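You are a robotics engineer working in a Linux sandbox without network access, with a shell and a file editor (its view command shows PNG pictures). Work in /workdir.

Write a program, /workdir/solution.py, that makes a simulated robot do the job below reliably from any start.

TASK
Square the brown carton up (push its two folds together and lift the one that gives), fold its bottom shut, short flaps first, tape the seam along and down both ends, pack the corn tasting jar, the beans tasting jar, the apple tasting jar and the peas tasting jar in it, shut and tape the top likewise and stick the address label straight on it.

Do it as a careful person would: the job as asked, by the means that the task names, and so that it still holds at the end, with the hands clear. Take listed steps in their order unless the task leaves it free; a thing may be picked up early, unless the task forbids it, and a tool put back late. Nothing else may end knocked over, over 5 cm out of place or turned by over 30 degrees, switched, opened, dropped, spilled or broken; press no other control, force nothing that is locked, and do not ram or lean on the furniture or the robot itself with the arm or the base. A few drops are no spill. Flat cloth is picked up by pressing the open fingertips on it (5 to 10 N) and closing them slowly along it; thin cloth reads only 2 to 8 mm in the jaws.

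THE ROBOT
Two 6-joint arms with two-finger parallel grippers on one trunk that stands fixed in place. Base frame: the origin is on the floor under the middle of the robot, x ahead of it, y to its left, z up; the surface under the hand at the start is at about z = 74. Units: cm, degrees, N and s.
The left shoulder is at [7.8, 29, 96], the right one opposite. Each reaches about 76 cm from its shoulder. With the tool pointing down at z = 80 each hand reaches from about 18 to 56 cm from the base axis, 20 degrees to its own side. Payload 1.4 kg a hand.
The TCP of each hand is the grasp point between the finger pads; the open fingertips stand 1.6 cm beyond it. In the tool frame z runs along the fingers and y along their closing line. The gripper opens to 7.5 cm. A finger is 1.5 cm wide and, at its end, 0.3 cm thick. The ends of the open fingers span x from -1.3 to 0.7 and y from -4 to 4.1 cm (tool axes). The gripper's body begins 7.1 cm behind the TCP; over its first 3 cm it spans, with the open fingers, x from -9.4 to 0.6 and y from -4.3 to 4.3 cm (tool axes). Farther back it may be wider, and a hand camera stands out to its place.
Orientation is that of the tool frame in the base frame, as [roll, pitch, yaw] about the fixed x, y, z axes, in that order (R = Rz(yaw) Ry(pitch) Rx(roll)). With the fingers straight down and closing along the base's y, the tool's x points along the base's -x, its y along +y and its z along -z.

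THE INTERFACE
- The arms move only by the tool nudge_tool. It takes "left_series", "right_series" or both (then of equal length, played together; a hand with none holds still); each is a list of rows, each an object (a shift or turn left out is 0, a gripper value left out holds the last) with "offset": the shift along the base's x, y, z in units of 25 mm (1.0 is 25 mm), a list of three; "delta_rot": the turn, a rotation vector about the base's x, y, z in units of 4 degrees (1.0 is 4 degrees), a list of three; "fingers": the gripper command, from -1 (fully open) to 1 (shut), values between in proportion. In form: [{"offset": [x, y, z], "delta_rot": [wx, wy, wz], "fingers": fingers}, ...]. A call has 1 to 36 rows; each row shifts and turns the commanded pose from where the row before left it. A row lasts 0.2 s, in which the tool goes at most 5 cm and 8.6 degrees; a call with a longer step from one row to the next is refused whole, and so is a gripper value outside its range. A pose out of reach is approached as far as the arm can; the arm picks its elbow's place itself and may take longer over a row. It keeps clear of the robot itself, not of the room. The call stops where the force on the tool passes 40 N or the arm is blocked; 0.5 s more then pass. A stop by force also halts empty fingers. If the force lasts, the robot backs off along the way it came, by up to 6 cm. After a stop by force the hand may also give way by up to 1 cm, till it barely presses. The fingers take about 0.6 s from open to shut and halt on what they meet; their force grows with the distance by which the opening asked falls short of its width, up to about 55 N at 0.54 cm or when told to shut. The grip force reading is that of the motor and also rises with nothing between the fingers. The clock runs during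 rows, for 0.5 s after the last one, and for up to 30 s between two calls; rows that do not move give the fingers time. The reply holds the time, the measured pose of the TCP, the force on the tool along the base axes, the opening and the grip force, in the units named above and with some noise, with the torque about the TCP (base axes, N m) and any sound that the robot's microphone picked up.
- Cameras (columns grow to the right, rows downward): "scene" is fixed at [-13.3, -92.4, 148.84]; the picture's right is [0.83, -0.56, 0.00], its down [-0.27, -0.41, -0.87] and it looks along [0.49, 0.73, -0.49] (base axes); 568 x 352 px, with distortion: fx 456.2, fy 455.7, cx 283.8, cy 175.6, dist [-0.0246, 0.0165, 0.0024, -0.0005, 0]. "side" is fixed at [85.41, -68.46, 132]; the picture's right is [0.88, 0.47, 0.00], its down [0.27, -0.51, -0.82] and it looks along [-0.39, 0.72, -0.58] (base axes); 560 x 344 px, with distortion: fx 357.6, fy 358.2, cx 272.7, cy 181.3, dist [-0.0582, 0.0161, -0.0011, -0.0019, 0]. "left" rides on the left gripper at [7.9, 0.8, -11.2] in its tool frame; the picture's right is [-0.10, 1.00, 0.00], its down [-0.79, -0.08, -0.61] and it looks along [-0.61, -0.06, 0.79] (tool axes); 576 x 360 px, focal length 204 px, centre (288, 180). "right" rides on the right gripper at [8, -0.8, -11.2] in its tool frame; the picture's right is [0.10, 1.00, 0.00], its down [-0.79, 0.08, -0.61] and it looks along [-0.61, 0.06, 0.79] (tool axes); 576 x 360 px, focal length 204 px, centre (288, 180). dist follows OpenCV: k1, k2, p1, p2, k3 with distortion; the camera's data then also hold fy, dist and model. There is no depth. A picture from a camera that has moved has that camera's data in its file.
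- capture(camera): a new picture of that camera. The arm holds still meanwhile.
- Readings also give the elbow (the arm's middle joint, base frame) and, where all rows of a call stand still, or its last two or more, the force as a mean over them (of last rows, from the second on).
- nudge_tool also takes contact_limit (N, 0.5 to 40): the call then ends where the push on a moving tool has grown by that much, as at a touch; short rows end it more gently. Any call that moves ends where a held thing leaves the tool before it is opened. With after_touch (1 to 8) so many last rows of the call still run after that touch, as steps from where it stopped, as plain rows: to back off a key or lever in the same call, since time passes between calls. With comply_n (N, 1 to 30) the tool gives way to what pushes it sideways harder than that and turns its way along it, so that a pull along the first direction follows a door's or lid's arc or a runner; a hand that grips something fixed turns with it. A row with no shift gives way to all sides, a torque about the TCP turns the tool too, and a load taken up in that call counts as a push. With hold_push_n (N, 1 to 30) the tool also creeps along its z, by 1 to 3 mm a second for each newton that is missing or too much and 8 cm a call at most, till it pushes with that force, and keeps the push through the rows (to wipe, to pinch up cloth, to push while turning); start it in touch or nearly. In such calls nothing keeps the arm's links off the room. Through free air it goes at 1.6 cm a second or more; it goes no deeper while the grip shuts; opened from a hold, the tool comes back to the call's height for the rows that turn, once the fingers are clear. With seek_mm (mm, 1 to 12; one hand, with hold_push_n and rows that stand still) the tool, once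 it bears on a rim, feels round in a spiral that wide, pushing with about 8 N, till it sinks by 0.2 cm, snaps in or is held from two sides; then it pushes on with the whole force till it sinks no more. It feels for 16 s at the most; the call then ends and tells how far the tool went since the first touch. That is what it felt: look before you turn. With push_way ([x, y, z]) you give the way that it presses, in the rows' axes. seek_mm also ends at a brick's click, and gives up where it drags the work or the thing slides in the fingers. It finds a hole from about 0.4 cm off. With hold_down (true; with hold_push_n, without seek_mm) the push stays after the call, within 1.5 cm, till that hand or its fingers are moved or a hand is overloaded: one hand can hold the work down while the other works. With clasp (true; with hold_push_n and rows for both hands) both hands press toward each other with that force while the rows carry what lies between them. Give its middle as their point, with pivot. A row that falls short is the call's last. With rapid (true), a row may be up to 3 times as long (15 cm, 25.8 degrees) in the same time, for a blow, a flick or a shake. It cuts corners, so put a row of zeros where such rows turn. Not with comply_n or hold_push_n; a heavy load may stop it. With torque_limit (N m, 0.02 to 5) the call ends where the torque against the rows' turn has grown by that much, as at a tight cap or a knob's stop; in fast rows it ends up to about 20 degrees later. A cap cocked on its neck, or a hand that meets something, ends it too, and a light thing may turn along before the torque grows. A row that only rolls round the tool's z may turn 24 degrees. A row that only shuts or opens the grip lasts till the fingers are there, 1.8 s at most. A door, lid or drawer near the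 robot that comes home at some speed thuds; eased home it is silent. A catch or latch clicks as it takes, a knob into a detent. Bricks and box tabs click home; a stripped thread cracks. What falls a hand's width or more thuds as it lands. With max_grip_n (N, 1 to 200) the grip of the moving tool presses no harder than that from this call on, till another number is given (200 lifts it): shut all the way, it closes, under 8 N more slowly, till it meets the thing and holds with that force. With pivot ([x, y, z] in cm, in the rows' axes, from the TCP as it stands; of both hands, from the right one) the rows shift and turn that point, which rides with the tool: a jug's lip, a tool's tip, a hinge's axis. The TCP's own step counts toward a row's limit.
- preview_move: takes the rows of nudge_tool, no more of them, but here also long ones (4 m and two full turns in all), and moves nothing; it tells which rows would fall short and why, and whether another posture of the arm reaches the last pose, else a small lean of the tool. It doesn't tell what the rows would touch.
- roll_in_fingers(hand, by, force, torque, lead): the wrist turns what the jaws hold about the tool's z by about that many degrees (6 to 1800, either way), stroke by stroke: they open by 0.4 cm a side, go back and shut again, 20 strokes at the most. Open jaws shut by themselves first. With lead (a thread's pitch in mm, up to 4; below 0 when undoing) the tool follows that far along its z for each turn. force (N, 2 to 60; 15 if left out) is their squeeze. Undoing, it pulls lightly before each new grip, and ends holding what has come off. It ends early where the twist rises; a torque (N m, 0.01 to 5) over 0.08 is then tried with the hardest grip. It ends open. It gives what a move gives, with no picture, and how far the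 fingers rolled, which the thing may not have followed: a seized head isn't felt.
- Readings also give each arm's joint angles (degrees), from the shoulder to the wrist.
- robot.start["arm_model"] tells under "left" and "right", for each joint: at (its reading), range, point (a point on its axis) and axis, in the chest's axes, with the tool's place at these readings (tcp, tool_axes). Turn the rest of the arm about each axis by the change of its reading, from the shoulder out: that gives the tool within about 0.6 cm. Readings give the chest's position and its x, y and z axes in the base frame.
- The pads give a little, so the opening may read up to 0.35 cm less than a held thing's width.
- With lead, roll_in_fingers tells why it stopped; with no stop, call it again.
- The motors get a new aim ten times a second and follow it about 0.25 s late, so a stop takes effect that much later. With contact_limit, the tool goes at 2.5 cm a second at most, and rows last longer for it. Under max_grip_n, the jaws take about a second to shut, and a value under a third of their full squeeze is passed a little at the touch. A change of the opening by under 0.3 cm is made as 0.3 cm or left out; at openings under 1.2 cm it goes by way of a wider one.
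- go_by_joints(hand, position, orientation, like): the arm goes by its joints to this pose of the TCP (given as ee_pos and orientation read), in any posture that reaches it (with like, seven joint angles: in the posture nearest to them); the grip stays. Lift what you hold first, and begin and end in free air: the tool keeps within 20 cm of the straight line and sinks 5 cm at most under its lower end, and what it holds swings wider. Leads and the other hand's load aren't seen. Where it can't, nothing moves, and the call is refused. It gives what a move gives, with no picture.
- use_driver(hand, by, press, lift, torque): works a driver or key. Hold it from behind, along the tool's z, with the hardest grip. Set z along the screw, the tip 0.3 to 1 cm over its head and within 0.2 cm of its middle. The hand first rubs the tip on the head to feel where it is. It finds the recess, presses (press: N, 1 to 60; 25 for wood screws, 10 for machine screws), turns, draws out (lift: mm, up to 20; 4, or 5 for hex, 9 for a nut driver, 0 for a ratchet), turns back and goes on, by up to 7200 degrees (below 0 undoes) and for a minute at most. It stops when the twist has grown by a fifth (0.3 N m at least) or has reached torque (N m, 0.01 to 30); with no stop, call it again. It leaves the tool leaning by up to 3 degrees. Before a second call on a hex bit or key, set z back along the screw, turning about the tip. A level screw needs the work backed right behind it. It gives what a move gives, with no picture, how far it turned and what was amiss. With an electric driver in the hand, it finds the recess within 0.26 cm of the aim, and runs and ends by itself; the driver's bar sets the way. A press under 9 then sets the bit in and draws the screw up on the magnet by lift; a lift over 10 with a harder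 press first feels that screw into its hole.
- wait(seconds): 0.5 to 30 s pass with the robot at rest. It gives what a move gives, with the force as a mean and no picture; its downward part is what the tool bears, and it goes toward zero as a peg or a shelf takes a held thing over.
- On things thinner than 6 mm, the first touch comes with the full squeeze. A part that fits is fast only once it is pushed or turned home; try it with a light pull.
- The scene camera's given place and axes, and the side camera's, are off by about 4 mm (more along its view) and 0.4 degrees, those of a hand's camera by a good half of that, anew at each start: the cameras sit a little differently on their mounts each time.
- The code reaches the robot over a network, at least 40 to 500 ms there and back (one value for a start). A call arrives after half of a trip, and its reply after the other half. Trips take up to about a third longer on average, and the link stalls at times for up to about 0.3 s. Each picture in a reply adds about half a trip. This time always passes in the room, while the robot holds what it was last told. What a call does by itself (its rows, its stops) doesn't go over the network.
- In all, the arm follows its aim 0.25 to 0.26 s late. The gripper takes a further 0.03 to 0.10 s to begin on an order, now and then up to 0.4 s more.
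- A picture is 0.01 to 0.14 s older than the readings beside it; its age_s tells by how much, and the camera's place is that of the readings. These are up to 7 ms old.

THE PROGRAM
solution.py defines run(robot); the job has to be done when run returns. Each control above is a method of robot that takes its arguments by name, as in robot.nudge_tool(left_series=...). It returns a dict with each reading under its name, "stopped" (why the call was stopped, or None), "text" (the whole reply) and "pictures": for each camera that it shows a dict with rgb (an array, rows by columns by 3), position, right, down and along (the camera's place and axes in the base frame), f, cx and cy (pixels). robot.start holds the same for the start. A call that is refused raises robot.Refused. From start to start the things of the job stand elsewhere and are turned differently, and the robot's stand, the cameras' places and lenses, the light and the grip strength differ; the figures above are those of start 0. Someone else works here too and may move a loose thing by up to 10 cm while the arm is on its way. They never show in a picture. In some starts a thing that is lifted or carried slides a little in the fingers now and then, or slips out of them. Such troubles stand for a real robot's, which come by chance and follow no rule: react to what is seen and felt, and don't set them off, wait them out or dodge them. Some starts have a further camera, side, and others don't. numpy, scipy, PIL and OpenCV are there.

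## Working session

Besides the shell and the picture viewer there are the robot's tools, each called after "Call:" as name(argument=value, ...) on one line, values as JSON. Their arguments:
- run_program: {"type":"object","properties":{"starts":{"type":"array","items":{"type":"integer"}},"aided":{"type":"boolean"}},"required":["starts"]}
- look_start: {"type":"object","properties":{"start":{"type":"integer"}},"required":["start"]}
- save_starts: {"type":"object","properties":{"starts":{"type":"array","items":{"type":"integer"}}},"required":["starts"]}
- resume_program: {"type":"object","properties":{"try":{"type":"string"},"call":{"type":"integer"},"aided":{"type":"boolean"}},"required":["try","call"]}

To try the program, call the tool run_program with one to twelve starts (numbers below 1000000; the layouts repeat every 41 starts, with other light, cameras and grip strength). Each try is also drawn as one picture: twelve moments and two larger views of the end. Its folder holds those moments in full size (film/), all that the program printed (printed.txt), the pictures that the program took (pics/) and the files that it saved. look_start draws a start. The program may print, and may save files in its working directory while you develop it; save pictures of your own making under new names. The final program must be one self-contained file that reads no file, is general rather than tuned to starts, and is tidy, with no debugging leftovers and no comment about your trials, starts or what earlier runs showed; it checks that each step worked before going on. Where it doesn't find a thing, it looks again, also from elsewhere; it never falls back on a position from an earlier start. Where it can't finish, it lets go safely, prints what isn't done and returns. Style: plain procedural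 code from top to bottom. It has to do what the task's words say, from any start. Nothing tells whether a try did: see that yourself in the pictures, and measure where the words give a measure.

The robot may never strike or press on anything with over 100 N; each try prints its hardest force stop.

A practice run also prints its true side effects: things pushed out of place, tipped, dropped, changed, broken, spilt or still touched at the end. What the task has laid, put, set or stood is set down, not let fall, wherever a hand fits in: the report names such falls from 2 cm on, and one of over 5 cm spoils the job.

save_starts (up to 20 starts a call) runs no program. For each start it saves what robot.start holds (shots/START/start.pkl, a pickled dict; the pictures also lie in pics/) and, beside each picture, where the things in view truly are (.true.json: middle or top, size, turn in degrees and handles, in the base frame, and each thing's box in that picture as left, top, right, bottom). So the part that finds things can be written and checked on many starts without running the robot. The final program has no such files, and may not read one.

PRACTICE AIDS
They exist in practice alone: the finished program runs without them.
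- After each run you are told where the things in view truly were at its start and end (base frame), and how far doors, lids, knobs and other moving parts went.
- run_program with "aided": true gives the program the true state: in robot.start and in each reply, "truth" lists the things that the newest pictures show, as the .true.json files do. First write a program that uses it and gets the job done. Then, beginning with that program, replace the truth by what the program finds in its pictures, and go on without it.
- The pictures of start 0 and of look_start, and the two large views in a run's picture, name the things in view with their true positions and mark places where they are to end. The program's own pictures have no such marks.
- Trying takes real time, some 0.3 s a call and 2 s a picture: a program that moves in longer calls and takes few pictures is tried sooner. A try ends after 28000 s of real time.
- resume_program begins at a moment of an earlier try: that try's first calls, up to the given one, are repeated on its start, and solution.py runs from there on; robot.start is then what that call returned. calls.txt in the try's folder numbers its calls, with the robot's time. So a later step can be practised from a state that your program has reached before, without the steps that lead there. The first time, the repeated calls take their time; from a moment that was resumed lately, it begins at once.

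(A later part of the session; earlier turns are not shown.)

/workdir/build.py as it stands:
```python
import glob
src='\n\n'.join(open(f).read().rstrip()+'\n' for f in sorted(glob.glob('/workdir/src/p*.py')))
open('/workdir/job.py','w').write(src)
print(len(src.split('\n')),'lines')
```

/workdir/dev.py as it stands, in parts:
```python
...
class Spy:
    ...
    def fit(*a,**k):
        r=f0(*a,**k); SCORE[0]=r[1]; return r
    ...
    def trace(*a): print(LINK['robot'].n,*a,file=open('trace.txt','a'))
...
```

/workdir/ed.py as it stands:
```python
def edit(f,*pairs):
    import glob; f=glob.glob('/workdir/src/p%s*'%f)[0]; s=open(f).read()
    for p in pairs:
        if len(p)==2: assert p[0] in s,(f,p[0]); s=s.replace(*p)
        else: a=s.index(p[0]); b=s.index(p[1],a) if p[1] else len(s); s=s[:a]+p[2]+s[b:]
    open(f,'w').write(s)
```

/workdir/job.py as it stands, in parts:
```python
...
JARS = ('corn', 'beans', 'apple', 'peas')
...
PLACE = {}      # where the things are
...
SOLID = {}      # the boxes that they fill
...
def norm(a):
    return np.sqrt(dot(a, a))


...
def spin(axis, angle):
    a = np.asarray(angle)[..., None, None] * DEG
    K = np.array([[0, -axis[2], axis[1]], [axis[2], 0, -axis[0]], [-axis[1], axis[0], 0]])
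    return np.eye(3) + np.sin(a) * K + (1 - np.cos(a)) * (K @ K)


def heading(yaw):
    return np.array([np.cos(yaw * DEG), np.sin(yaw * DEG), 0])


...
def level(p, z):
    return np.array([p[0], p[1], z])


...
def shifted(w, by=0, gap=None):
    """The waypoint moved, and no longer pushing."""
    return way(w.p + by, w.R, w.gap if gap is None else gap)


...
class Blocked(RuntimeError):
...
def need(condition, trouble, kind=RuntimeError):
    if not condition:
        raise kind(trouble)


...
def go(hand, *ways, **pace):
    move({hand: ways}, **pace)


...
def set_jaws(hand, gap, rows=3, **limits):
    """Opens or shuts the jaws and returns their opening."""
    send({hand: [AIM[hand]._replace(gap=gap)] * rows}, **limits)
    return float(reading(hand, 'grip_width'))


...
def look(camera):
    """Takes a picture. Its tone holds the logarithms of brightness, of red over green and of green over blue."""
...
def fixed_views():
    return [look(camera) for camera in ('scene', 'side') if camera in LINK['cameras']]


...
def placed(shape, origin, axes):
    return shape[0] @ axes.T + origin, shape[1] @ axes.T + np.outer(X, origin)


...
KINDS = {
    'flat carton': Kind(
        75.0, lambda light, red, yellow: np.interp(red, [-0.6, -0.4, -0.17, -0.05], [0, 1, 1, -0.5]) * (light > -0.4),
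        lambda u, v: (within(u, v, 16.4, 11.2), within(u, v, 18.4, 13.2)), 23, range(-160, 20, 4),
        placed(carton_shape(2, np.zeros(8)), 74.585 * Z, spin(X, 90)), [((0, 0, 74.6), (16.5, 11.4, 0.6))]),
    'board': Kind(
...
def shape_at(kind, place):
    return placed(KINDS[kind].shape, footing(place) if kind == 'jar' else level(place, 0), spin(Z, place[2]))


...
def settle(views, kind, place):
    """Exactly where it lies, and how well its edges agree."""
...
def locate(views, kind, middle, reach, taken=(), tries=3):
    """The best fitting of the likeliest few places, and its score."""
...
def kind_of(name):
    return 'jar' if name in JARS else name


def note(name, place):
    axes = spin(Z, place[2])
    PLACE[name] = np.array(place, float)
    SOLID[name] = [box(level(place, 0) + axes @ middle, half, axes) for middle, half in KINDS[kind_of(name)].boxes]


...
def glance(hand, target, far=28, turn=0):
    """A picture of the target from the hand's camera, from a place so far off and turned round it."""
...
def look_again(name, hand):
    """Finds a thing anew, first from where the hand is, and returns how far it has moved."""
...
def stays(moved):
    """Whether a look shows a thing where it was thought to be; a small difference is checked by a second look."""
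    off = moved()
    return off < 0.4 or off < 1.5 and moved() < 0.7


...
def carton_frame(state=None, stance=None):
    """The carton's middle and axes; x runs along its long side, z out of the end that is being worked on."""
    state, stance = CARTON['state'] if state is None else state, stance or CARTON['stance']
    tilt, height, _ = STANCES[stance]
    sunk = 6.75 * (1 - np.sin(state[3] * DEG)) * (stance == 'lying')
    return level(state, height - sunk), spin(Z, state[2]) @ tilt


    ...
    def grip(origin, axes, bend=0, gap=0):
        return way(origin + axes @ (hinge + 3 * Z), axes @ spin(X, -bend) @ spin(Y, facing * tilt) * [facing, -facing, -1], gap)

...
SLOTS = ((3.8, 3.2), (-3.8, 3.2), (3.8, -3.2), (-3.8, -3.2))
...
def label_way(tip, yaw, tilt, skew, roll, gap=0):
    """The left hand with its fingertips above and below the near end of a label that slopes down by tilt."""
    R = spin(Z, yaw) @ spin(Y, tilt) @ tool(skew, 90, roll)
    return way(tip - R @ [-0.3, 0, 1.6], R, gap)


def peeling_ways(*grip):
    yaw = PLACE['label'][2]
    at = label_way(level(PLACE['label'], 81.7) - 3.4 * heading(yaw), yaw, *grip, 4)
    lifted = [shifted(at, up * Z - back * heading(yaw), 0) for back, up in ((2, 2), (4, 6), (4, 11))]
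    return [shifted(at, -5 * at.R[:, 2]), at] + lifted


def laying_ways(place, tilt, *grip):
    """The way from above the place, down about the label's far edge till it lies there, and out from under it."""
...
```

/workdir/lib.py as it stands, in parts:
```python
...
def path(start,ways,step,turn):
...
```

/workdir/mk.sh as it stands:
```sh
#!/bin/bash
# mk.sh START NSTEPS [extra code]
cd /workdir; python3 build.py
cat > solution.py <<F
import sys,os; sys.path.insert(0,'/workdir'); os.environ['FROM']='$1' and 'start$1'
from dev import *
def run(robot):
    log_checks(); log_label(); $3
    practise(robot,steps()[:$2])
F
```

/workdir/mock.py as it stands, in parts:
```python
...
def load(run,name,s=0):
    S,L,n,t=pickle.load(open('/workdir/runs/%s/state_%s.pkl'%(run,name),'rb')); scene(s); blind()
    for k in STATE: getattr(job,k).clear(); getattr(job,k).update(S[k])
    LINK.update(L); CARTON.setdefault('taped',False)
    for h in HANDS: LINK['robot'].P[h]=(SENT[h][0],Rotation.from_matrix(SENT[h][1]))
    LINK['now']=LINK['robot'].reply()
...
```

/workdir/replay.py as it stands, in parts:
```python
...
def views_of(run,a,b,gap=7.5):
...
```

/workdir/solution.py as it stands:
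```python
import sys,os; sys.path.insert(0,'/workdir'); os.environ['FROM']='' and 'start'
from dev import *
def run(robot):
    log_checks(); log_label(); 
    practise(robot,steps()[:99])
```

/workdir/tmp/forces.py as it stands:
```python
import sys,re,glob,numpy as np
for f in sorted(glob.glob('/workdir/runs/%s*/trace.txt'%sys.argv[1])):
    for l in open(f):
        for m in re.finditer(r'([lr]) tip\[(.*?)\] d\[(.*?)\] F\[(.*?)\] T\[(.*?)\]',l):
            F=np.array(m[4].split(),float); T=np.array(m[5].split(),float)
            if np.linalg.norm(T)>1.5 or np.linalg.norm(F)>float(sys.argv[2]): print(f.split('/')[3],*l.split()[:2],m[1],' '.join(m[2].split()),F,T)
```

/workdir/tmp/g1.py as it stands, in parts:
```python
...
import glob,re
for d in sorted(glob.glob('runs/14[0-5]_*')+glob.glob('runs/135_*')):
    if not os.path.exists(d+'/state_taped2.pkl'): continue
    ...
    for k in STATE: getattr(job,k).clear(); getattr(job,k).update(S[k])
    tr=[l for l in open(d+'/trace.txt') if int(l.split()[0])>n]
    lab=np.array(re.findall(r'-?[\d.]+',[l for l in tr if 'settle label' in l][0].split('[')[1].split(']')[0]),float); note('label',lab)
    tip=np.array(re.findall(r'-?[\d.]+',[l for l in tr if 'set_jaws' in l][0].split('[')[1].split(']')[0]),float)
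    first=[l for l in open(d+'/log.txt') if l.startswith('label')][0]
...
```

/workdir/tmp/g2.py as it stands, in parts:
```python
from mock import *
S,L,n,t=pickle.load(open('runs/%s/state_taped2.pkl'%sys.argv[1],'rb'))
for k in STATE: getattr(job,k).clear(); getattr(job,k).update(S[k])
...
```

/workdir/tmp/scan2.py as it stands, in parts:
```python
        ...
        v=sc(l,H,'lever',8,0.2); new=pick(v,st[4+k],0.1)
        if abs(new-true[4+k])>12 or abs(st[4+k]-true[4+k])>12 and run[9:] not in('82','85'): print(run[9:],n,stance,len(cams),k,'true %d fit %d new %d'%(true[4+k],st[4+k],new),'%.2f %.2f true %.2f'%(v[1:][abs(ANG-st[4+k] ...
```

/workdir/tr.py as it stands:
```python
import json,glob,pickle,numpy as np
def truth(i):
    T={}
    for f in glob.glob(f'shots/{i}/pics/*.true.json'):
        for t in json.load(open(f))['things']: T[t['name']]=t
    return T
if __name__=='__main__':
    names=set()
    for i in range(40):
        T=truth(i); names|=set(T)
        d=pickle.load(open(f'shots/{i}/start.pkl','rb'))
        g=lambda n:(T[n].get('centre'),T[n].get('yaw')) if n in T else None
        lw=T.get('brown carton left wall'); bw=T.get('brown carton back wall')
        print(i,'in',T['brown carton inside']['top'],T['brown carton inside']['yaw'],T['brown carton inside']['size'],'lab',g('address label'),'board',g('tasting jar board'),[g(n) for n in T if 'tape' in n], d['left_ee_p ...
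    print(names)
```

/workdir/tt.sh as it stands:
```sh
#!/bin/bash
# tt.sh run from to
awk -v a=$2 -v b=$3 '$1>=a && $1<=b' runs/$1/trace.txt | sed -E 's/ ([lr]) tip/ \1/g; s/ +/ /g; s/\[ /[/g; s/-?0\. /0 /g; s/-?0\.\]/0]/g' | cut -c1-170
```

```bash
cd /workdir; cat src/p3*.py | sed -n '/^def fit/,$p'; cat > tmp/g3.py <<'E'
from replay import *
import re
for d in sorted(glob.glob('runs/14[0-5]_*')+glob.glob('runs/135_*')):
    if not os.path.exists(d+'/state_taped2.pkl'): continue
    run=d[5:]; load(run,'taped2'); n=pickle.load(open(d+'/state_taped2.pkl','rb'))[2]
    tr=[l for l in open(d+'/trace.txt') if int(l.split()[0])>n]
    k=int([l for l in tr if 'settle label' in l][0].split()[0]); v=views_of(run,k,k,4)
    p,s=settle(v,'label',PLACE['label'])
    x,s2=fit(v,lambda x:placed(KINDS['label'].shape,level(x,x[3]),spin(Z,x[2])),np.r_[p,0],[0.8,0.8,3,0.8],(1,0.3))
    F=[l for l in tr if 'set_jaws' in l][0]
    print(run,'%.2f %.2f'%(s,s2),(level(x-np.r_[p,0],x[3])@spin(Z,p[2])).round(1),F[F.index(' d['):F.index(' T[')])
E
grep -n "def load" -A8 mock.py; ./py tmp/g3.py
```

```text
def fit(views, model, guess, spread, scales=(1, 0.4, 0.12)):
    """The parameters near the guess that lay the model's edges on those in the pictures, and how well (0 to 1)."""
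    x, steps = np.array(guess, float), np.diag(spread)[np.nonzero(spread)]
    gone = np.zeros(len(steps))
    for scale in scales:
        shape = model(x)
        middles = shape[0].mean(1)
        varied = np.array([model(x + 0.05 * step)[0].mean(1) for step in steps])
        strength, slopes = [], []
        for view in views:
            seen, normal, profile = profiles(view, shape, int(10 + 50 * scale))
            strength.append(profile)
            slopes.append(dot(project(view, varied[:, seen]) - project(view, middles[seen]), normal).T / 0.05)
        if sum(map(len, strength)) < 8:
            return x, 0
        shift, score = best_shift(np.concatenate(strength), np.concatenate(slopes), gone, scale)
        x, gone = x + shift @ steps, gone + shift
    return x, score


# ---------------------------------------------------------------- calibration

ARM_SPREAD = [0.5, 0.5, 0.5, 2.5, 2, 2] + [0.25] * 3 + [0.2] * 3 + [0.6, 0.4, 0.4] + [0.4, 0.6]
FAULT_SPREAD = np.array(2 * ARM_SPREAD + [0.4] * 12)


def match_features(views):
    """Spots seen in two pictures: the pictures' numbers and the rays to the spot in each camera's axes."""
    sift = cv2.SIFT_create(900, contrastThreshold=0.015)
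    rays, marks, pairs, paired = [], [], [], []
    for view in views:
        mask = cv2.erode((view['clear'] > 900).astype(np.uint8), np.ones((9, 9)))
        spots, mark = sift.detectAndCompute(cv2.cvtColor(view['rgb'], cv2.COLOR_RGB2GRAY), mask)
        need(len(spots) > 2, 'the %s camera shows nothing' % view['camera'])
        flat = (np.array([[s.pt] for s in spots]) - 0.25 - view['centre']) / view['focus']
        rays.append(unit(np.c_[cv2.undistortPoints(flat, np.eye(3), view['dist'])[:, 0], np.ones(len(spots))]))
        marks.append(np.sqrt(mark / mark.sum(1, keepdims=True)))
    for a, b in combinations(range(len(views)), 2):
        unlike = 1 - marks[a] @ marks[b].T
        partner, two = unlike.argmin(1), np.partition(unlike, 1, axis=1)
        sure = (two[:, 0] < 0.55 * two[:, 1]) & (unlike.argmin(0)[partner] == np.arange(len(partner)))
        pairs += [(a, b)] * sure.sum()
        paired.append(np.stack([rays[a][sure], rays[b][partner[sure]]], 1))
    return np.array(pairs), np.concatenate(paired)


def sight_lines(views, matches):
    pairs, rays = matches
    at, axes = np.array([v['at'] for v in views]), np.array([v['axes'] for v in views])
    return at[pairs.T], np.einsum('knij,nkj->kni', axes[pairs.T], rays)


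def mismatch(views, matches):
    """By how many degrees the two sight lines to each spot miss each other."""
    at, (a, b) = sight_lines(views, matches)
    base = at[1] - at[0]
    slack = np.hypot(norm(np.cross(a, np.cross(b, base))), norm(np.cross(b, np.cross(base, a))))
    return dot(base, np.cross(a, b)) / (slack + 1e-9) / DEG


def adjust(views, misfit, tolerances, x=(), spread=()):
    """Sets the faults of arms and cameras, and the parameters x, so that the misfit (degrees) is least."""
    def errors(values):
        FAULT.update(zip(FAULT, np.split(values[:46], [17, 34, 40])))
        aim_views(views)
        return misfit(values[46:])

    values = np.concatenate([*FAULT.values(), x])
    prior, spread = np.r_[np.zeros(46), x], np.r_[FAULT_SPREAD, spread]
    for turn, tolerance in enumerate(tolerances):
        error = errors(values)
        if turn % 4 == 0:
            slopes = np.array([errors(values + 0.01 * step) - error for step in np.eye(len(values))]) / 0.01
        weighted = slopes / (2 * tolerance * (1 + (error / tolerance / 1.5) ** 2)) ** 2
        values = values - np.linalg.solve(weighted @ slopes.T + np.diag(spread ** -2.0),
                                          weighted @ error + (values - prior) / spread ** 2)
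    errors(values)
    return values[46:]
46:def load(run,name,s=0):
47-    S,L,n,t=pickle.load(open('/workdir/runs/%s/state_%s.pkl'%(run,name),'rb')); scene(s); blind()
48-    for k in STATE: getattr(job,k).clear(); getattr(job,k).update(S[k])
49-    LINK.update(L); CARTON.setdefault('taped',False)
50-    for h in HANDS: LINK['robot'].P[h]=(SENT[h][0],Rotation.from_matrix(SENT[h][1]))
51-    LINK['now']=LINK['robot'].reply()
52-def why(hand,ways,other=None,boxes=None):
53-    w=stack(ways); _,q,sp=commanded(hand,w); A=arm_balls(hand,q,w.gap); out=['spare',sp.round().astype(int),'own %.1f'%A[2].min(),'box %.1f'%(distance(A[0],boxes or others())-A[1]).min(),'q',q[sp.argmin()].round().astype(int)]
54-    if other:
135_start101 0.56 0.60 [ 0.4 -0.1 -0.3]  d[0.3 0.1 0.1] F[ 0 -1  0]
135_start116 0.43 0.56 [ 0.6 -0.1 -0.5]  d[ 0.  -0.3  0. ] F[-2  1  1]
135_start119 0.52 0.56 [ 0.3 -0.  -0.3]  d[-0.   0.4 -0.1] F[-1  1  1]
135_start127 0.59 0.60 [-0.  0.  0.]  d[-0.2  0.3  0.2] F[1 0 2]
135_start130 0.47 0.59 [ 0.5 -0.4 -0.5]  d[ 0.1 -0.1 -0.1] F[0 0 1]
135_start134 0.50 0.53 [ 0.1 -0.1 -0.1]  d[-0.3  0.2  0.1] F[-1  0  1]
135_start161 0.53 0.58 [ 0.5 -0.1 -0.3]  d[-0.3 -0.5  0.2] F[0 0 0]
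140_start118 0.44 0.57 [ 0.8 -0.7 -0.6]  d[ 0.1 -0.3  0.1] F[-3  0  1]
140_start129 0.51 0.56 [ 1.3 -0.1 -0.4]  d[-0.1  0.3  0.7] F[-6 -1  4]
140_start165 0.44 0.58 [ 0.5 -0.1 -0.5]  d[-0.   0.3  0.1] F[0 0 1]
140_start172 0.53 0.60 [ 0.5 -0.1 -0.4]  d[-0.3  0.4  0.2] F[0 0 1]
140_start173 0.44 0.53 [ 0.5 -0.3 -0.6]  d[ 0.2 -0.6  0.1] F[-4  0  2]
140_start176 0.51 0.56 [ 1.2 -0.2 -0.4]  d[0.  0.1 0.2] F[0 0 0]
140_start177 0.58 0.61 [ 0.8 -0.1 -0.4]  d[0.7 0.2 1.1] F[-5 -2  8]
140_start178 0.53 0.56 [ 0.1 -0.  -0.1]  d[ 0.  -0.3  0.6] F[-2  0  2]
141_start178 0.51 0.56 [ 0.3 -0.  -0.2]  d[ 0.  -0.2  0.5] F[-5  2  5]
142_start179 0.39 0.59 [ 0.7 -0.1 -0.6]  d[-0.5  0.4  0. ] F[0 0 2]
143_start169 0.48 0.57 [ 0.3 -0.  -0.3]  d[-0.  -0.1  0.1] F[-4  1  1]
145_start221 0.57 0.58 [ 0.5 -0.1 -0.5]  d[-0.4 -0.2  0.1] F[0 0 0]
145_start222 0.53 0.62 [ 0.4 -0.4 -0.2]  d[0.1 0.2 1. ] F[-1  1  4]
145_start223 0.47 0.56 [ 0.4 -0.3 -0.7]  d[ 0.2 -0.5  0.2] F[ 1 -2  1]
145_start225 0.36 0.57 [ 0.6  0.2 -0.6]  d[ 0.2 -0.2  0.8] F[0 0 2]
145_start227 0.60 0.60 [ 0. -0. -0.]  d[-0.6  0.1  0.4] F[-2  1  3]
145_start228 0.42 0.58 [ 0.7 -0.5 -0.6]  d[-0.1 -0.3  0.1] F[-1  0  0]
145_start230 0.55 0.60 [ 0.8 -0.1 -0.5]  d[0.3 0.3 0.8] F[-4  0  4]
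145_start231 0.43 0.54 [ 0.5 -0.5 -0.7]  d[-0.1  0.   0.2] F[0 1 1]
```

```bash
cd /workdir; grep -h "settle" runs/14[05]_*/trace.txt runs/135_*/trace.txt | awk '{k=$3; n=($3=="flat")?$5:$4; s=$NF; key=k" "n; c[key]++; v[key]=v[key]" "s} END{for(key in c) print key, c[key], v[key]}' | ./py -c "
import sys,numpy as np
for l in sorted(sys.stdin):
    w=l.split(); v=np.array(w[3:],float); print(w[:3],np.histogram(v,np.arange(0.1,0.75,0.05))[0])
print('bins from 0.10 step .05')"; cat > tmp/g4.py <<'E'
from replay import *
run='145_start229'; load(run,'beans')
for a,b in((408,408),(410,412),(416,418)):
    v=views_of(run,a,b)
    for name,p in(('apple',(34,-2.6,0)),('peas',PLACE['peas']),('in',(47.9,-11.3,0))):
        print(a,name,*['%s %.2f'%settle(w,'jar',np.array(p,float)) for w in (v[:1],v)])
    taken=[PLACE['peas']]+[carton_frame()[0]+carton_frame()[1]@level(s,0) for s in SLOTS]
    print([locate(w,'jar',np.array([43,0,0]),13,taken) for w in (v[:1],v)])
E
./py tmp/g4.py
```

```text
['board', '22', '30'] [ 0  0  0  1  0  0  0  0  9 18  2  0]
['corner', '22', '29'] [ 0  0  0  0  0  0  0  0  5 15  9  0]
['flat', '22', '29'] [ 0  0  0  0  0  1 17 11  0  0  0  0]
['flat', '3', '129'] [ 3  3  6  3  8 50 42 14  0  0  0  0]
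['gun', '1', '90'] [ 0  0  1  1  1  1  2  1  6 20 48  9]
['gun', '22', '29'] [ 0  0  0  0  0  0  0  3 21  5  0  0]
['jar', '1', '410'] [  7  11   7   2   2   2   4   4  78 163 100  26]
['jar', '22', '117'] [ 0  0  1  0  0 12 53 50  1  0  0  0]
['jar', '3', '18'] [1 4 5 3 2 3 0 0 0 0 0 0]
['jar', '4', '8'] [0 1 4 2 1 0 0 0 0 0 0 0]
['jar', '5', '4'] [0 1 3 0 0 0 0 0 0 0 0 0]
['label', '1', '34'] [ 0  0  0  0  0  1  8  5 12  8  0  0]
['label', '22', '29'] [ 0  0  0  0  0  1  1 12 12  3  0  0]
bins from 0.10 step .05
408 apple [34.12 -2.64  0.  ] 0.18 [34.12 -2.64  0.  ] 0.18
408 peas [35.98  8.51 -0.  ] 0.67 [35.98  8.51 -0.  ] 0.67
408 in [ 48.18 -11.45   0.  ] 0.09 [ 48.02 -11.48   0.  ] 0.09
[(array([34.59,  3.98,  0.  ]), np.float64(0.28643330799798467)), (array([34.58,  3.98,  0.  ]), np.float64(0.285421385952231))]
410 apple [34.03 -2.48  0.  ] 0.48 [34.03 -2.49  0.  ] 0.33
410 peas [36.02  8.87 -0.  ] 0.42 [35.98  8.7  -0.  ] 0.33
410 in [ 48.53 -11.88   0.  ] 0.44 [ 47.96 -11.24   0.  ] 0.36
[(array([34.04, -2.47,  0.  ]), np.float64(0.4751371240276418)), (array([34.03, -2.52,  0.  ]), np.float64(0.3257007028589382))]
416 apple [34.12 -2.43  0.  ] 0.42 [34.16 -2.45  0.  ] 0.31
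416 peas [36.19  8.82 -0.  ] 0.35 [36.13  8.76 -0.  ] 0.32
416 in [ 48.87 -11.64   0.  ] 0.35 [ 47.9 -11.3   0. ] 0.33
[(array([33.82, -3.12,  0.  ]), np.float64(0.3994489548019263)), (array([34.17, -2.5 ,  0.  ]), np.float64(0.2969581960530106))]
```

```bash
cd /workdir; ./py - <<'E'
from ed import edit
edit(4,("def look_again(name, hand):","def stays(moved):",'''def look_again(name, hand):
    """Finds a thing anew and returns how far it has moved.

    If the view from where the hand is leaves doubt, it searches from farther off and checks each find from near by.
    """
    def with_fixed(view):
        return [view] + (fixed_views() if kind == 'flat carton' else [])

    kind, before, taken = kind_of(name), PLACE[name], []
    height, size, sure = KINDS[kind].height, KINDS[kind].reach, 0.43 if kind in ('jar', 'gun') else 0.35
    if kind == 'jar':
        origin, axes = carton_frame()
        taken = [PLACE[jar] for jar in JARS if jar != name and jar in PLACE] + [origin + axes @ level(s, 0) for s in SLOTS]
    views = with_fixed(look(hand))
    place, score = settle(views, kind, before)
    if score < sure:
        place, score = locate(views, kind, before, 13, taken)
    for doubts, turn in enumerate((0, 35, -35, 70, -70, None)):
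        if score > sure - 0.03 * np.sqrt(doubts):
            note(name, place)
            return norm((place - before) * [1, 1, 0.2])
        need(turn is not None, 'the %s is lost from sight' % kind)
        taken += [place] * bool(doubts and score < sure - 0.12 and kind == 'jar')
        place = locate(with_fixed(glance(hand, level(before, height), 34, turn)), kind, before, 13 + doubts, taken, 5)[0]
        place, score = settle(with_fixed(glance(hand, level(place, height), 17 + 0.65 * size, -turn / 2)), kind, place)


'''))
edit(9,("SLOTS = ((3.8, 3.2), (-3.8, 3.2), (3.8, -3.2), (-3.8, -3.2))\n",""))
edit(1,("HANDS = ('left', 'right')\n","SLOTS = ((3.8, 3.2), (-3.8, 3.2), (3.8, -3.2), (-3.8, -3.2))       # where the jars go, in the carton's axes\nHANDS = ('left', 'right')\n"))
edit('a',("def peeling_ways(*grip):","def laying_ways(",'''def peeling_ways(*grip):
    yaw = PLACE['label'][2]
    at = label_way(level(PLACE['label'], 81.8) - 3.4 * heading(yaw), yaw, *grip, 4)
    lifted = [shifted(at, up * Z - back * heading(yaw), 0) for back, up in ((2, 2), (4, 6), (4, 11))]
    return [shifted(at, -5 * at.R[:, 2]), at] + lifted


'''),
("lambda tilt, *_: tilt / 60, near=[SOLID['label']])","lambda tilt, *_: (tilt / 45) ** 2, near=[SOLID['label']])"),
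("- abs(grip[0]) / 100 - peel[0] / 200, peel, lay))","- abs(grip[0]) / 60 - (peel[0] / 60) ** 2, peel, lay))"),
("""        go('left', at, step=1)
        set_jaws('left', 0, 5, max_grip_n=200)
        go('left', *lifted, step=0.6)
""","""        feeder = shape_at('label', PLACE['label'])
        off = fit([look('left')], lambda x: placed(feeder, x, np.eye(3)), np.zeros(3), [0.8] * 3, (1, 0.3))[0]
        go('left', shifted(at, off), step=1)
        set_jaws('left', 0, 5, max_grip_n=200)
        go('left', *[shifted(w, off) for w in lifted], step=0.6)
"""),("@ (3.4 * X)\n","@ (3.2 * X)\n"))
E
./mk.sh 229 99; sed -n '/^def look_again/,/^def stays/p' job.py | tail -8
```

```text
2376 lines
            return norm((place - before) * [1, 1, 0.2])
        need(turn is not None, 'the %s is lost from sight' % kind)
        taken += [place] * bool(doubts and score < sure - 0.12 and kind == 'jar')
        place = locate(with_fixed(glance(hand, level(before, height), 34, turn)), kind, before, 13 + doubts, taken, 5)[0]
        place, score = settle(with_fixed(glance(hand, level(place, height), 17 + 0.65 * size, -turn / 2)), kind, place)


def stays(moved):
```

Call:
resume_program(try="145_start229", call=390, aided=true)

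```text
start 229: the program ran to its end; ended at 1308 s after 274 calls; force stops 0; side effects: none; picture: runs/146_start229/film.png
truly, at the start (base frame, cm): brown carton middle [44.7, -12.2, 74.2], turned -49.0 degrees; corn tasting jar middle [44.8, 17.5, 77.9], turned -175.0 degrees; brown carton inside top [41.7, -14.8, 81.1], turned -49.0 degrees; beans tasting jar middle [35.9, 16.8, 77.9], turned -175.0 degrees; apple tasting jar middle [45.5, 8.9, 77.9], turned -175.0 degrees; peas tasting jar middle [36.6, 8.2, 77.9], turned -175.0 degrees; address label middle [57.3, 14.5, 81.5], turned -74.0 degrees; brown carton left bottom flap middle [37.1, -15.1, 74.8], turned to 0.0 degrees (shut 90.0, open 0.0); brown carton left wall middle [42.9, -10.1, 74.8], turned to 2.0 degrees (shut 90.0, open 0.0); tasting jar board middle [40.7, 12.8, 74.4], turned -175.0 degrees; brown carton front bottom flap middle [38.6, -17.4, 74.2], turned to 0.0 degrees (shut 90.0, open 0.0); brown carton left top flap middle [48.6, -5.1, 74.8], turned to 0.0 degrees (shut 90.0, open 0.0); brown carton front top flap middle [50.7, -6.9, 74.2], turned to 0.0 degrees (shut 90.0, open 0.0); brown carton back bottom flap middle [47.5, -27.6, 75.0], turned to 0.0 degrees (shut 90.0, open 0.0); brown carton back wall middle [53.5, -22.3, 75.0], turned to 178.0 degrees (shut 90.0, open 0.0); brown carton right bottom flap middle [49.6, -29.4, 74.4], turned to -0.0 degrees (shut 90.0, open 0.0)
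truly, at the end (base frame, cm): brown carton middle [47.0, -14.8, 78.7], turned -163.0 degrees; address label middle [44.1, -4.7, 83.5], turned -74.0 degrees; brown carton right top flap middle [39.0, -10.0, 82.9], turned to 90.0 degrees (shut 90.0, open 0.0); brown carton front top flap middle [46.0, -11.5, 83.3], turned to 90.2 degrees (shut 90.0, open 0.0); brown carton back top flap middle [43.9, -4.8, 83.3], turned to 90.3 degrees (shut 90.0, open 0.0); brown carton left top flap middle [50.9, -6.3, 82.9], turned to 90.0 degrees (shut 90.0, open 0.0); brown carton right wall middle [35.7, -10.9, 78.7], turned to 89.8 degrees (shut 90.0, open 0.0); brown carton back wall middle [42.9, -1.5, 78.7], turned to 90.2 degrees (shut 90.0, open 0.0); brown carton left wall middle [54.2, -5.3, 78.7], turned to 89.8 degrees (shut 90.0, open 0.0); tasting jar board middle [40.7, 12.8, 74.4], turned -175.0 degrees; black hose plug middle [59.4, 33.3, 75.6], turned 42.0 degrees; label feeder middle [60.4, 15.5, 77.7], turned -74.0 degrees; yellow hose plug middle [59.0, 37.1, 75.6], turned -8.0 degrees; yellow hose plug middle [58.6, 40.9, 75.6], turned 19.0 degrees; red tape gun middle [55.7, -46.0, 76.9], turned -1.0 degrees; black hose middle [69.9, 32.5, 75.3]
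truly, parts that move: brown carton left bottom flap turns from 90 (shut) to 0 (open) degrees: 0 at the start, 0 to 106.1 on the way, 89.7 at the end; brown carton left wall turns from 90 (shut) to 0 (open) degrees: 2 at the start, 2 to 135 on the way, 89.8 at the end; brown carton front bottom flap turns from 90 (shut) to 0 (open) degrees: 0 at the start, 0 to 90.4 on the way, 90 at the end; brown carton left top flap turns from 90 (shut) to 0 (open) degrees: 0 at the start, -0.1 to 105.7 on the way, 90 at the end; brown carton front top flap turns from 90 (shut) to 0 (open) degrees: 0 at the start, -16 to 90.4 on the way, 90.2 at the end; brown carton back bottom flap turns from 90 (shut) to 0 (open) degrees: 0 at the start, -20.8 to 90.4 on the way, 90 at the end; brown carton back wall turns from 90 (shut) to 0 (open) degrees: 178 at the start, 45 to 178 on the way, 90.2 at the end; brown carton right bottom flap turns from 90 (shut) to 0 (open) degrees: -0 at the start, -0 to 101.1 on the way, 89.6 at the end
done
```

```bash
cd /workdir; ./tt.sh 146_start229 404 420 | grep "settle" | cut -c1-160; grep "^label\|NOTE" runs/146_start229/log.txt; grep -m1 -A1 fetch_label runs/146_start229/trace.txt | tr -s ' '; grep -h "NOTE\|STOP\|False" runs/145_*/log.txt | grep -v "snap" | cut -c1-150 | head -20; ./py tmp/forces.py 145 34 | cut -c1-170 | head -20; ./mk.sh 221 99
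```

```text
408 settle jar 1 [42.8 0.9 0 ] 0.19
408 settle jar 1 [33.2 12.7 0 ] 0.20
408 settle jar 1 [34.3 4.3 0 ] 0.27
408 settle jar 1 [38.4 4.3 0 ] 0.22
410 settle jar 1 [34. -2.1 0 ] 0.46
412 settle jar 1 [34. -2. 0] 0.54
414 settle jar 1 [34.2 -2.2 0 ] 0.58
418 settle jar 1 [34.2 -2.2 0 ] 0.62
  NOTE 609 heard: rip, snap, rip
  NOTE 611 heard: snap
label n643 exp [43.2 -4.9 91.5] 16.4 seen [42.9 -5.3 18.5] 0.40 true [43.4, -5.4, 90.9] 18.0 [89.3, 92.5] 643
label n663 exp [43.4 -4.8 83.4] 17.1 seen [43.6 -4.5 15.9] 0.48 true [44.1, -4.7, 83.5] 16.0 [83.4, 83.5] 663
633 fetch_label l tip[53.4 14.6 81.5] d[-0.4 -0. -0.2] F[-1 2 1] T[-0. -0. 0.] w4.0
634 set_jaws l tip[53.4 14.7 81.7] d[-0.3 0. -0. ] F[-1 -1 1] T[-0. -0. 0.3] w0.0
  STOP 94 stopped in row 1 (right hand): the held thing left the tool; the commanded pose 
  STOP 295 stopped in row 1 (right hand): the held thing left the tool; the commanded pose 
  STOP 95 stopped in row 3 (right hand): the held thing left the tool; the commanded pose 
  STOP 81 stopped in row 3 (right hand): the held thing left the tool; the commanded pose 
  STOP 207 stopped in row 6 (right hand): the held thing left the tool; the commanded pose 
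  STOP 81 stopped in row 3 (right hand): the held thing left the tool; the commanded pose 
  STOP 285 stopped in row 3 (right hand): the held thing left the tool; the commanded pose 
  STOP 569 stopped in row 8 (right hand): the held thing left the tool; the commanded pose 
  NOTE 466 right: row 1 (row 1: the arm can't take that pose from this posture; short by 0.0 cm and 3.0 degrees)
145_start221 170 crease_long_flap l 35.6 -11.3 94. [-2.  0. 13.] [1.8 0.2 0.3]
145_start221 526 crease_long_flap l 40.6 -6.4 87.1 [-6.  6. 16.] [-0.8  1.8 -0.8]
145_start223 490 crease_long_flap l 40.7 -7.5 87.2 [-6.  3. 16.] [-0.7  2.1 -0.6]
145_start225 397 set_jaws r 35.3 -17. 85.4 [-6. -1. 23.] [-1.4 -1.1 -0.5]
145_start225 596 crease_long_flap l 41.2 -10.4 87.3 [-10.   5.  20.] [-0.8  2.9 -0.8]
145_start225 686 run_tape l 48.8 -10.1 83. [-6.  8. 33.] [ 0.  -0.4  0.1]
145_start229 169 crease_long_flap l 37.5 -12.7 94.2 [-1. -1. 14.] [1.8 0.3 0.3]
145_start229 424 gets_to r 48.8 -14.1 81.2 [ 2.  3. 27.] [-2.2 -0.4  0.2]
145_start229 436 gets_to r 39.1 -9.3 81.7 [-6.  3. 24.] [-0.1 -1.6  0.1]
145_start229 442 gets_to r 39.3 -10.3 81.8 [-6.  2. 25.] [-0.2 -1.5  0. ]
145_start230 498 crease_long_flap l 40.7 -5.9 86.9 [-7.  5. 16.] [-0.7  1.9 -0.8]
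2376 lines
```

Call:
resume_program(try="145_start221", call=657, aided=true)

```text
start 221: the program ran to its end; ended at 1132 s after 37 calls; force stops 0; side effects: none; picture: runs/147_start221/film.png
truly, at the start (base frame, cm): corn tasting jar middle [39.2, 13.9, 77.9], turned 63.0 degrees; brown carton inside top [37.4, -9.3, 81.1], turned -132.0 degrees; beans tasting jar middle [43.2, 22.0, 77.9], turned 63.0 degrees; apple tasting jar middle [31.5, 17.8, 77.9], turned 63.0 degrees; peas tasting jar middle [35.5, 25.8, 77.9], turned 63.0 degrees; address label middle [55.2, 8.6, 81.5], turned -78.0 degrees; brown carton front bottom flap middle [34.3, -6.6, 74.2], turned to 0.0 degrees (shut 90.0, open 0.0); brown carton left bottom flap middle [36.5, -4.8, 74.8], turned to 0.0 degrees (shut 90.0, open 0.0); brown carton back bottom flap middle [25.4, -16.7, 75.0], turned to 0.0 degrees (shut 90.0, open 0.0); brown carton right bottom flap middle [23.8, -19.0, 74.4], turned to -0.0 degrees (shut 90.0, open 0.0); brown carton left wall middle [42.2, -9.8, 74.8], turned to 2.0 degrees (shut 90.0, open 0.0); brown carton back wall middle [31.4, -22.0, 75.0], turned to 178.0 degrees (shut 90.0, open 0.0); brown carton right wall middle [29.5, -24.1, 74.4], turned to 2.0 degrees (shut 90.0, open 0.0); tasting jar board middle [37.4, 19.9, 74.4], turned 63.0 degrees; brown carton left top flap middle [47.9, -14.9, 74.8], turned to 0.0 degrees (shut 90.0, open 0.0); brown carton front top flap middle [46.3, -17.2, 74.2], turned to 0.0 degrees (shut 90.0, open 0.0)
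truly, at the end (base frame, cm): brown carton middle [47.1, -14.7, 78.7], turned -165.0 degrees; address label middle [44.1, -4.8, 83.5], turned -75.0 degrees; brown carton right top flap middle [39.3, -9.6, 82.9], turned to 90.0 degrees (shut 90.0, open 0.0); brown carton front top flap middle [46.2, -11.3, 83.3], turned to 90.3 degrees (shut 90.0, open 0.0); brown carton back top flap middle [44.4, -4.6, 83.3], turned to 90.3 degrees (shut 90.0, open 0.0); brown carton right wall middle [36.0, -10.4, 78.7], turned to 89.9 degrees (shut 90.0, open 0.0); brown carton back wall middle [43.5, -1.3, 78.7], turned to 90.1 degrees (shut 90.0, open 0.0); tasting jar board middle [37.4, 19.9, 74.4], turned 63.0 degrees; label feeder middle [58.4, 9.3, 77.7], turned -78.0 degrees; black hose plug middle [58.5, 28.2, 75.6], turned -42.0 degrees; black hose plug middle [58.8, 32.0, 75.6], turned 31.0 degrees; yellow hose plug middle [59.2, 35.8, 75.6], turned -18.0 degrees; yellow hose plug middle [59.5, 39.6, 75.6], turned 8.0 degrees; carton leaflet middle [74.4, -24.6, 87.3], turned -97.0 degrees; red tape gun middle [38.3, -44.5, 76.9], turned -15.0 degrees; black hose middle [69.0, 29.2, 75.3]
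truly, parts that move: brown carton front bottom flap turns from 90 (shut) to 0 (open) degrees: 0 at the start, -0.3 to 90.4 on the way, 90 at the end; brown carton left bottom flap turns from 90 (shut) to 0 (open) degrees: 0 at the start, 0 to 107.1 on the way, 89.7 at the end; brown carton back bottom flap turns from 90 (shut) to 0 (open) degrees: 0 at the start, -21.6 to 90.4 on the way, 90 at the end; brown carton right bottom flap turns from 90 (shut) to 0 (open) degrees: -0 at the start, -0 to 100.1 on the way, 89.7 at the end; brown carton left wall turns from 90 (shut) to 0 (open) degrees: 2 at the start, 2 to 135 on the way, 89.9 at the end; brown carton back wall turns from 90 (shut) to 0 (open) degrees: 178 at the start, 45 to 178 on the way, 90.1 at the end; brown carton right wall turns from 90 (shut) to 0 (open) degrees: 2 at the start, 2 to 135 on the way, 89.9 at the end; brown carton left top flap turns from 90 (shut) to 0 (open) degrees: 0 at the start, 0 to 105.6 on the way, 90 at the end
done
```

```bash
cd /workdir; cat src/p6*.py; ./tt.sh 145_start225 594 598 | tr -s ' '; ./tt.sh 145_start225 393 400 | tr -s ' '; grep -B1 -A1 " n39[0-9] \| n59[0-9] " runs/145_start225/log.txt | cut -c1-120
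```

```text
# ---------------------------------------------------------------- folding the flaps

FINGERTIP = np.array([0.2, 0, 1.6])
FAR, LEFT, NEAR, RIGHT = range(4)


def folded(flap, angle):
    state = CARTON['state'].copy()
    state[4:][flap] = angle
    return state


def flap_spot(flap, angle, out_from_hinge, aside=0):
    """A spot on the outside of the flap at this angle, the flap's normal, and the force that folds it there."""
    corner, along, reach = carton_model(folded(flap, angle))[1][3 * flap + 1]
    out = unit(np.cross(along, reach))
    spot = corner + along / 2 + aside * unit(along) + out_from_hinge * unit(reach) + 0.2 * out
    return spot, out, -np.interp(angle, [0, 12, 90], [0, 1.5, 1.6]) * norm(along) / max(out_from_hinge, 1) * out


def pushing_ways(hand, flap, last, levers, other):
    """The hand's way down to the flap, on with it to the last angle, and off.

    Spread fingers keep the carton from turning or racking; a hand that cannot reach so pushes with shut ones.
    """
    def plan(swing, lean, skew, roll=None):
        last_pose, ways = tool(inward, lean) if roll is None else tool(ahead + skew, lean, roll - skew), []
        for (spot, out, force), R, gap in zip(spots, spin(heading(inward + 90), np.linspace(swing, 0, 9)) @ last_pose, gaps):
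            R, gap = (spin(out, skew) @ R, gap) if roll is None else (R, 0)
            ways.append(way(spot - R @ FINGERTIP, R, gap, force, spot))
        before = shifted(ways[0], -1.8 * heading(inward))
        return [shifted(before, 1.5 * Z), before] + ways + [shifted(ways[-1], 2 * Z - last / 22 * heading(inward))]

    def cost(swing, lean, skew, roll=None):
        return (abs(lean - 56) + abs(skew) + swing / 3 if roll is None else lean + 30) / 60

    angles = np.linspace(CARTON['state'][4 + flap], last, 9)
    spots = [flap_spot(flap, angle, np.interp(angle, [50, 84], levers)) for angle in angles]
    gaps = np.interp(angles, [20, 50], [4.5, 1.5 if flap == NEAR else 4.5])
    inward, ahead = CARTON['state'][2] + 180 + 90 * flap, bearing(spots[0][0] - SHOULDER[hand])
    carton = [carton_boxes(folded(flap, angle)) for angle in np.r_[angles[0], angles[0], np.maximum(angles, last / 4), last]]
    options = list(product((0, 15, 30), range(42, 71, 4), range(-45, 46, 9)))
    if flap == LEFT:
        options += product([0], range(12, 53, 8), range(-30, 91, 20), range(-90, 91, 20))
    return plan(*choose(hand, plan, options, others(), cost, near=carton, other=other)[0])


def straddling_way(angle, lever, aside=0, gap=WIDE, finger=1):
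    """The open right hand, its fingers in line with the carton and the far (1) or near (-1) one on the far flap."""
    (spot, _, force), left = flap_spot(FAR, angle, lever, aside), CARTON['state'][2] + 90
    for R in spin(heading(left), np.arange(0, -44, -3)) @ tool(left, 16):
        w = way(spot - R @ (FINGERTIP - finger * (gap / 2 + 0.1) * Y), R, gap, force, spot)
        if commanded('right', shifted(w, 1.5 * Z + 1.5 * heading(left - 90)))[2] > 3:
            break
    return w


def push_backed(hand, ways, at):
    """The hand goes through the waypoints while the other one meets their level push at that point."""
    still = AIM[OTHER[hand]]
    backing = [still._replace(push=still.push + way(*still[:2], 0, -0.85 * level(w.push, 0), at).push) for w in ways]
    move({hand: ways, OTHER[hand]: backing}, step=0.6, turn=3)


def crease_far_flap():
    """The right hand folds the far flap, which springs half way back, while the left one backs the carton."""
    def plan():
        ways = [straddling_way(angle, 5.7) for angle in np.linspace(CARTON['state'][4 + FAR], 97, 9)]
        return [shifted(ways[0], 1.3 * ahead + up * Z) for up in (2, 0)] + ways

    ahead = heading(CARTON['state'][2])
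    backing = [shifted(w) for w in pushing_ways('left', NEAR, 0, (0.8, 0.8), plan()[-1:])[:3]]
    travel('left', backing[0])
    go('left', *backing[1:], step=1)
    _, behind, *far = approach('right', plan, lambda _: see_from_here(None))
    go('right', behind, step=1)
    push_backed('right', far, backing[2].p)
    go('right', *[shifted(w, 0.5 * Z) for w in far[:3:-1]], shifted(far[1], 2.5 * ahead), step=1)
    note_carton(folded(FAR, 50))
    go('left', backing[0], step=1)
    see_from_here('right', [10, 3, 10, 3])


def fold_under(hand, flap):
    """The angle at which the flap would touch the hand's fingertips."""
    (hinge, out, _), now = flap_spot(flap, 0, 0), here(hand)
    tip = now.p + now.R @ FINGERTIP - hinge
    return bearing([tip[2] - 0.2, -dot(tip, out) - 0.2])


def holding_both():
    """The right hand's way down on both short flaps."""
    ways = [shifted(straddling_way(angle, 5.7, -3.3)) for angle in (30, 50, 65, 80, 94)]
    return [shifted(ways[0], Z)] + ways + [way(*ways[-1][:2], WIDE, -6.5 * Z)]


def bracing_ways():
    """The right hand's way to hold the far flap down, which keeps the carton square, with a finger behind the wall."""
    ahead, behind = heading(CARTON['state'][2]), straddling_way(0, -0.6, gap=4.3)
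    ways = [shifted(straddling_way(*spot, gap=5.6, finger=-1)) for spot in ((20, 8.5), (30, 4.5), (55, 4.3), (80, 4.3))]
    down = way(behind.p, behind.R, behind.gap, -5 * Z, behind.p - 2.2 * ahead)
    return ways + [down._replace(p=down.p + 0.65 * ahead, gap=5.6), down, down]


def push_near_flap():
    """The left hand folds the near flap while the right one braces the carton; returns the left hand's way off."""
    brace = bracing_ways()
    near = pushing_ways('left', NEAR, 84, (6, 3), brace[-1:] * 10 + holding_both()[-1:] * 2)
    travel('right', brace[0])
    go('right', *brace[1:], step=0.7)
    travel('left', near[0])
    push_backed('left', near[1:-1], brace[-1].p)
    note_carton(folded(NEAR, min(84, fold_under('left', NEAR))))
    go('right', *brace[::-1], step=1)
    see_from_here(None, [10, 3, 10, 3])
    return shifted(near[-2], Z), near[-1]


def spread_long_flaps():
    """Bends the long flaps out a little, since one that leans in bars the short ones."""
    for flap in (LEFT, RIGHT):
        *bent, clear = pinch_flap('right', lambda: drawing_ways(flap, CARTON['state'][:3], [-19, -4]))
        go('right', *bent, step=0.6, turn=3)
        note_carton(folded(flap, -3))
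        release_flap('right', clear)
    see_from_here('right')


def fold_short_flaps():
    """In the end the right hand holds both flaps down."""
    place = PLACE['work'] if CARTON['stance'] == 'on legs' else work_place('upright')
    for slack in (1, 1.6, 1.3, 1.3, 1.3, 1.3):
        draw_carton(place, slack)
        if CARTON['state'][4 + FAR] < 35:
            crease_far_flap()
            if CARTON['state'][4 + FAR] < 25:
                spread_long_flaps()
            continue
        off = push_near_flap()
        down = 62 < fold_under('left', NEAR) < 125
        if down:
            go('right', *holding_both(), step=0.6, turn=3)
        go('left', *off, step=0.8)
        if down and here('right').p[2] - AIM['right'].p[2] < 0.9:
            note_carton(folded([FAR, NEAR], 92))
            return
        go('right', holding_both()[0], step=1)
        note_carton(folded(NEAR, 30))
        see_carton('right', 1.5, [15, 3, 15, 3])
        if CARTON['state'][4 + NEAR] < 25:
            spread_long_flaps()
    need(False, 'the short flaps do not go down')


def pinching_ways(flap, folds):
    """The left hand's way to the near corner of a long flap, on with it through these folds, and off.

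    It bears down meanwhile, or the stiff crease would tip the carton.
    """
    def plan(lean, aside):
        ways = []
        for angle in [CARTON['state'][4 + flap], *folds]:
            spot, out, _ = flap_spot(flap, angle, 5, side * aside)
            R = spin(heading(yaw), side * angle) @ tool(yaw, lean)
            ways.append(way(spot - 0.2 * out, R, 0, -np.interp(angle, [0, 24], [1, 3]) * Z))
        before, after = (shifted(w, -6 * w.R[:, 2], 3) for w in (ways[0], ways[-1]))
        return [before, shifted(ways[0], gap=3)] + ways + [after]

    yaw, side = CARTON['state'][2], 1 if flap == LEFT else -1
    return plan(*choose('left', plan, product(range(45, 66, 5), (6, 7.8)), solids('carton'), other=[AIM['right']])[0])


def crease_long_flap(flap, folds):
    """The left hand bends the flap; once that traps the short flaps, the right hand lets go of them."""
    *bent, clear = pinch_flap('left', lambda: pinching_ways(flap, folds))
    go('left', *bent[:3], step=0.6, turn=4)
    note_carton(folded(flap, 47))
    if AIM['right'].push.any():
        go('right', shifted(AIM['right'], -9 * AIM['right'].R[:, 2]), step=1.5)
    go('left', bent[3], step=0.6, turn=4)
    park('right')
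    go('left', bent[4], step=0.6, turn=4)
    release_flap('left', clear)
    note_carton(folded([FAR, NEAR, flap], [85, 85, max(folds) / 2]))


def fold_long_flaps():
    """Bends each flap as far as the other lets it, then presses them flat together; they spring half way back."""
    crease_long_flap(LEFT, [24, 48, 65, 42])
    crease_long_flap(RIGHT, [24, 40, 47, 32])
    for _ in range(3):
        see_from_here('right', [4, 8, 4, 8])
        ways = {'right': pushing_ways('right', RIGHT, 90, (5.6, 4.3), None)}
        ways['left'] = pushing_ways('left', LEFT, 90, (5.6, 4.3), ways['right'])
        for hand in HANDS:
            travel(hand, ways[hand][0])
        move({hand: w[1:-1] + [way(*w[-2][:2], w[-2].gap, -14 * Z)] for hand, w in ways.items()}, step=0.6, turn=3)
        flat = all(abs(here(hand).p[2] - AIM[hand].p[2]) < 1.3 for hand in HANDS)
        pause(10)
        move({hand: [shifted(w[k], Z) for k in (-2, -5, 1)] for hand, w in ways.items()}, step=1)
        note_carton(np.r_[CARTON['state'][:4], 85, 52, 85, 52])
        park('left')
        see_carton('right', 0.7, [5, 12, 5, 12])
        if flat and (CARTON['state'][4:] > [72, 40, 72, 40]).all():
            return
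    need(False, 'the long flaps do not go down')
594 crease_long_flap l[41.6 -8.4 86.2] d[-0.2 -0.1 0 ] F[-1 0 5] T[0 0.5 0.1] w0.3
595 crease_long_flap r[42.6 -19.7 90.9] d[-0.3 0 -0.5] F[-1 0 -1] T[0 0 0] w7.5
596 crease_long_flap l[41.2 -10.4 87.3] d[-0.2 -1.4 2.1] F[-10 5 20] T[-0.8 2.9 -0.8] w0.5
597 travel r[31.7 -39.4 95.8] d[-0.3 0 -0.4] F[1 0 0] T[0 0 0] w7.5
598 crease_long_flap l[41.8 -8.6 86.6] d[-0.2 -0.5 0.1] F[2 -3 2] T[0 0 0.1] w0.3
393 lift_carton r[36. -17.1 86.8] d[-0.1 -0.1 -0.2] F[0 -1 0] T[0 0.1 0 ] w0.3
394 lift_carton r[36.1 -17. 86.2] d[0 0 -0.1] F[-1 0 0] T[0 0.1 0 ] w0.3
395 lift_carton r[36. -17. 85.5] d[0 -0.1 -0.1] F[1 1 4] T[-0.4 0 0 ] w0.3
396 lift_carton r[36. -16.9 85.4] d[0 0 0.5] F[-3 -1 20] T[-1.4 -0.1 -0.1] w0.3
397 set_jaws r[35.3 -17. 85.4] d[-0.7 0 0.5] F[-6 -1 23] T[-1.4 -1.1 -0.5] w3.9
398 release_flap r[33. -17.3 89.9] d[-0.1 0 -0.4] F[3 0 1] T[0 0 0] w4.0
399 travel r[44.5 -19.5 91.5] d[0 -0.1 -0.2] F[-3 -1 0] T[0 0 0] w7.5
== short2 n585 t941
see 0.46 n590 t942 est 45.6 -14.6 y-28 s89 101 0 97 -1 | true d0.5 0.0 0.0 r0 0 0 s89 99 2 101 -1
see 0.50 n605 t965 est 45.6 -15.1 y-26 s90 85 27 81 -3 | true d0.5 0.0 0.0 r0 0 1 s89 83 26 83 -1
```

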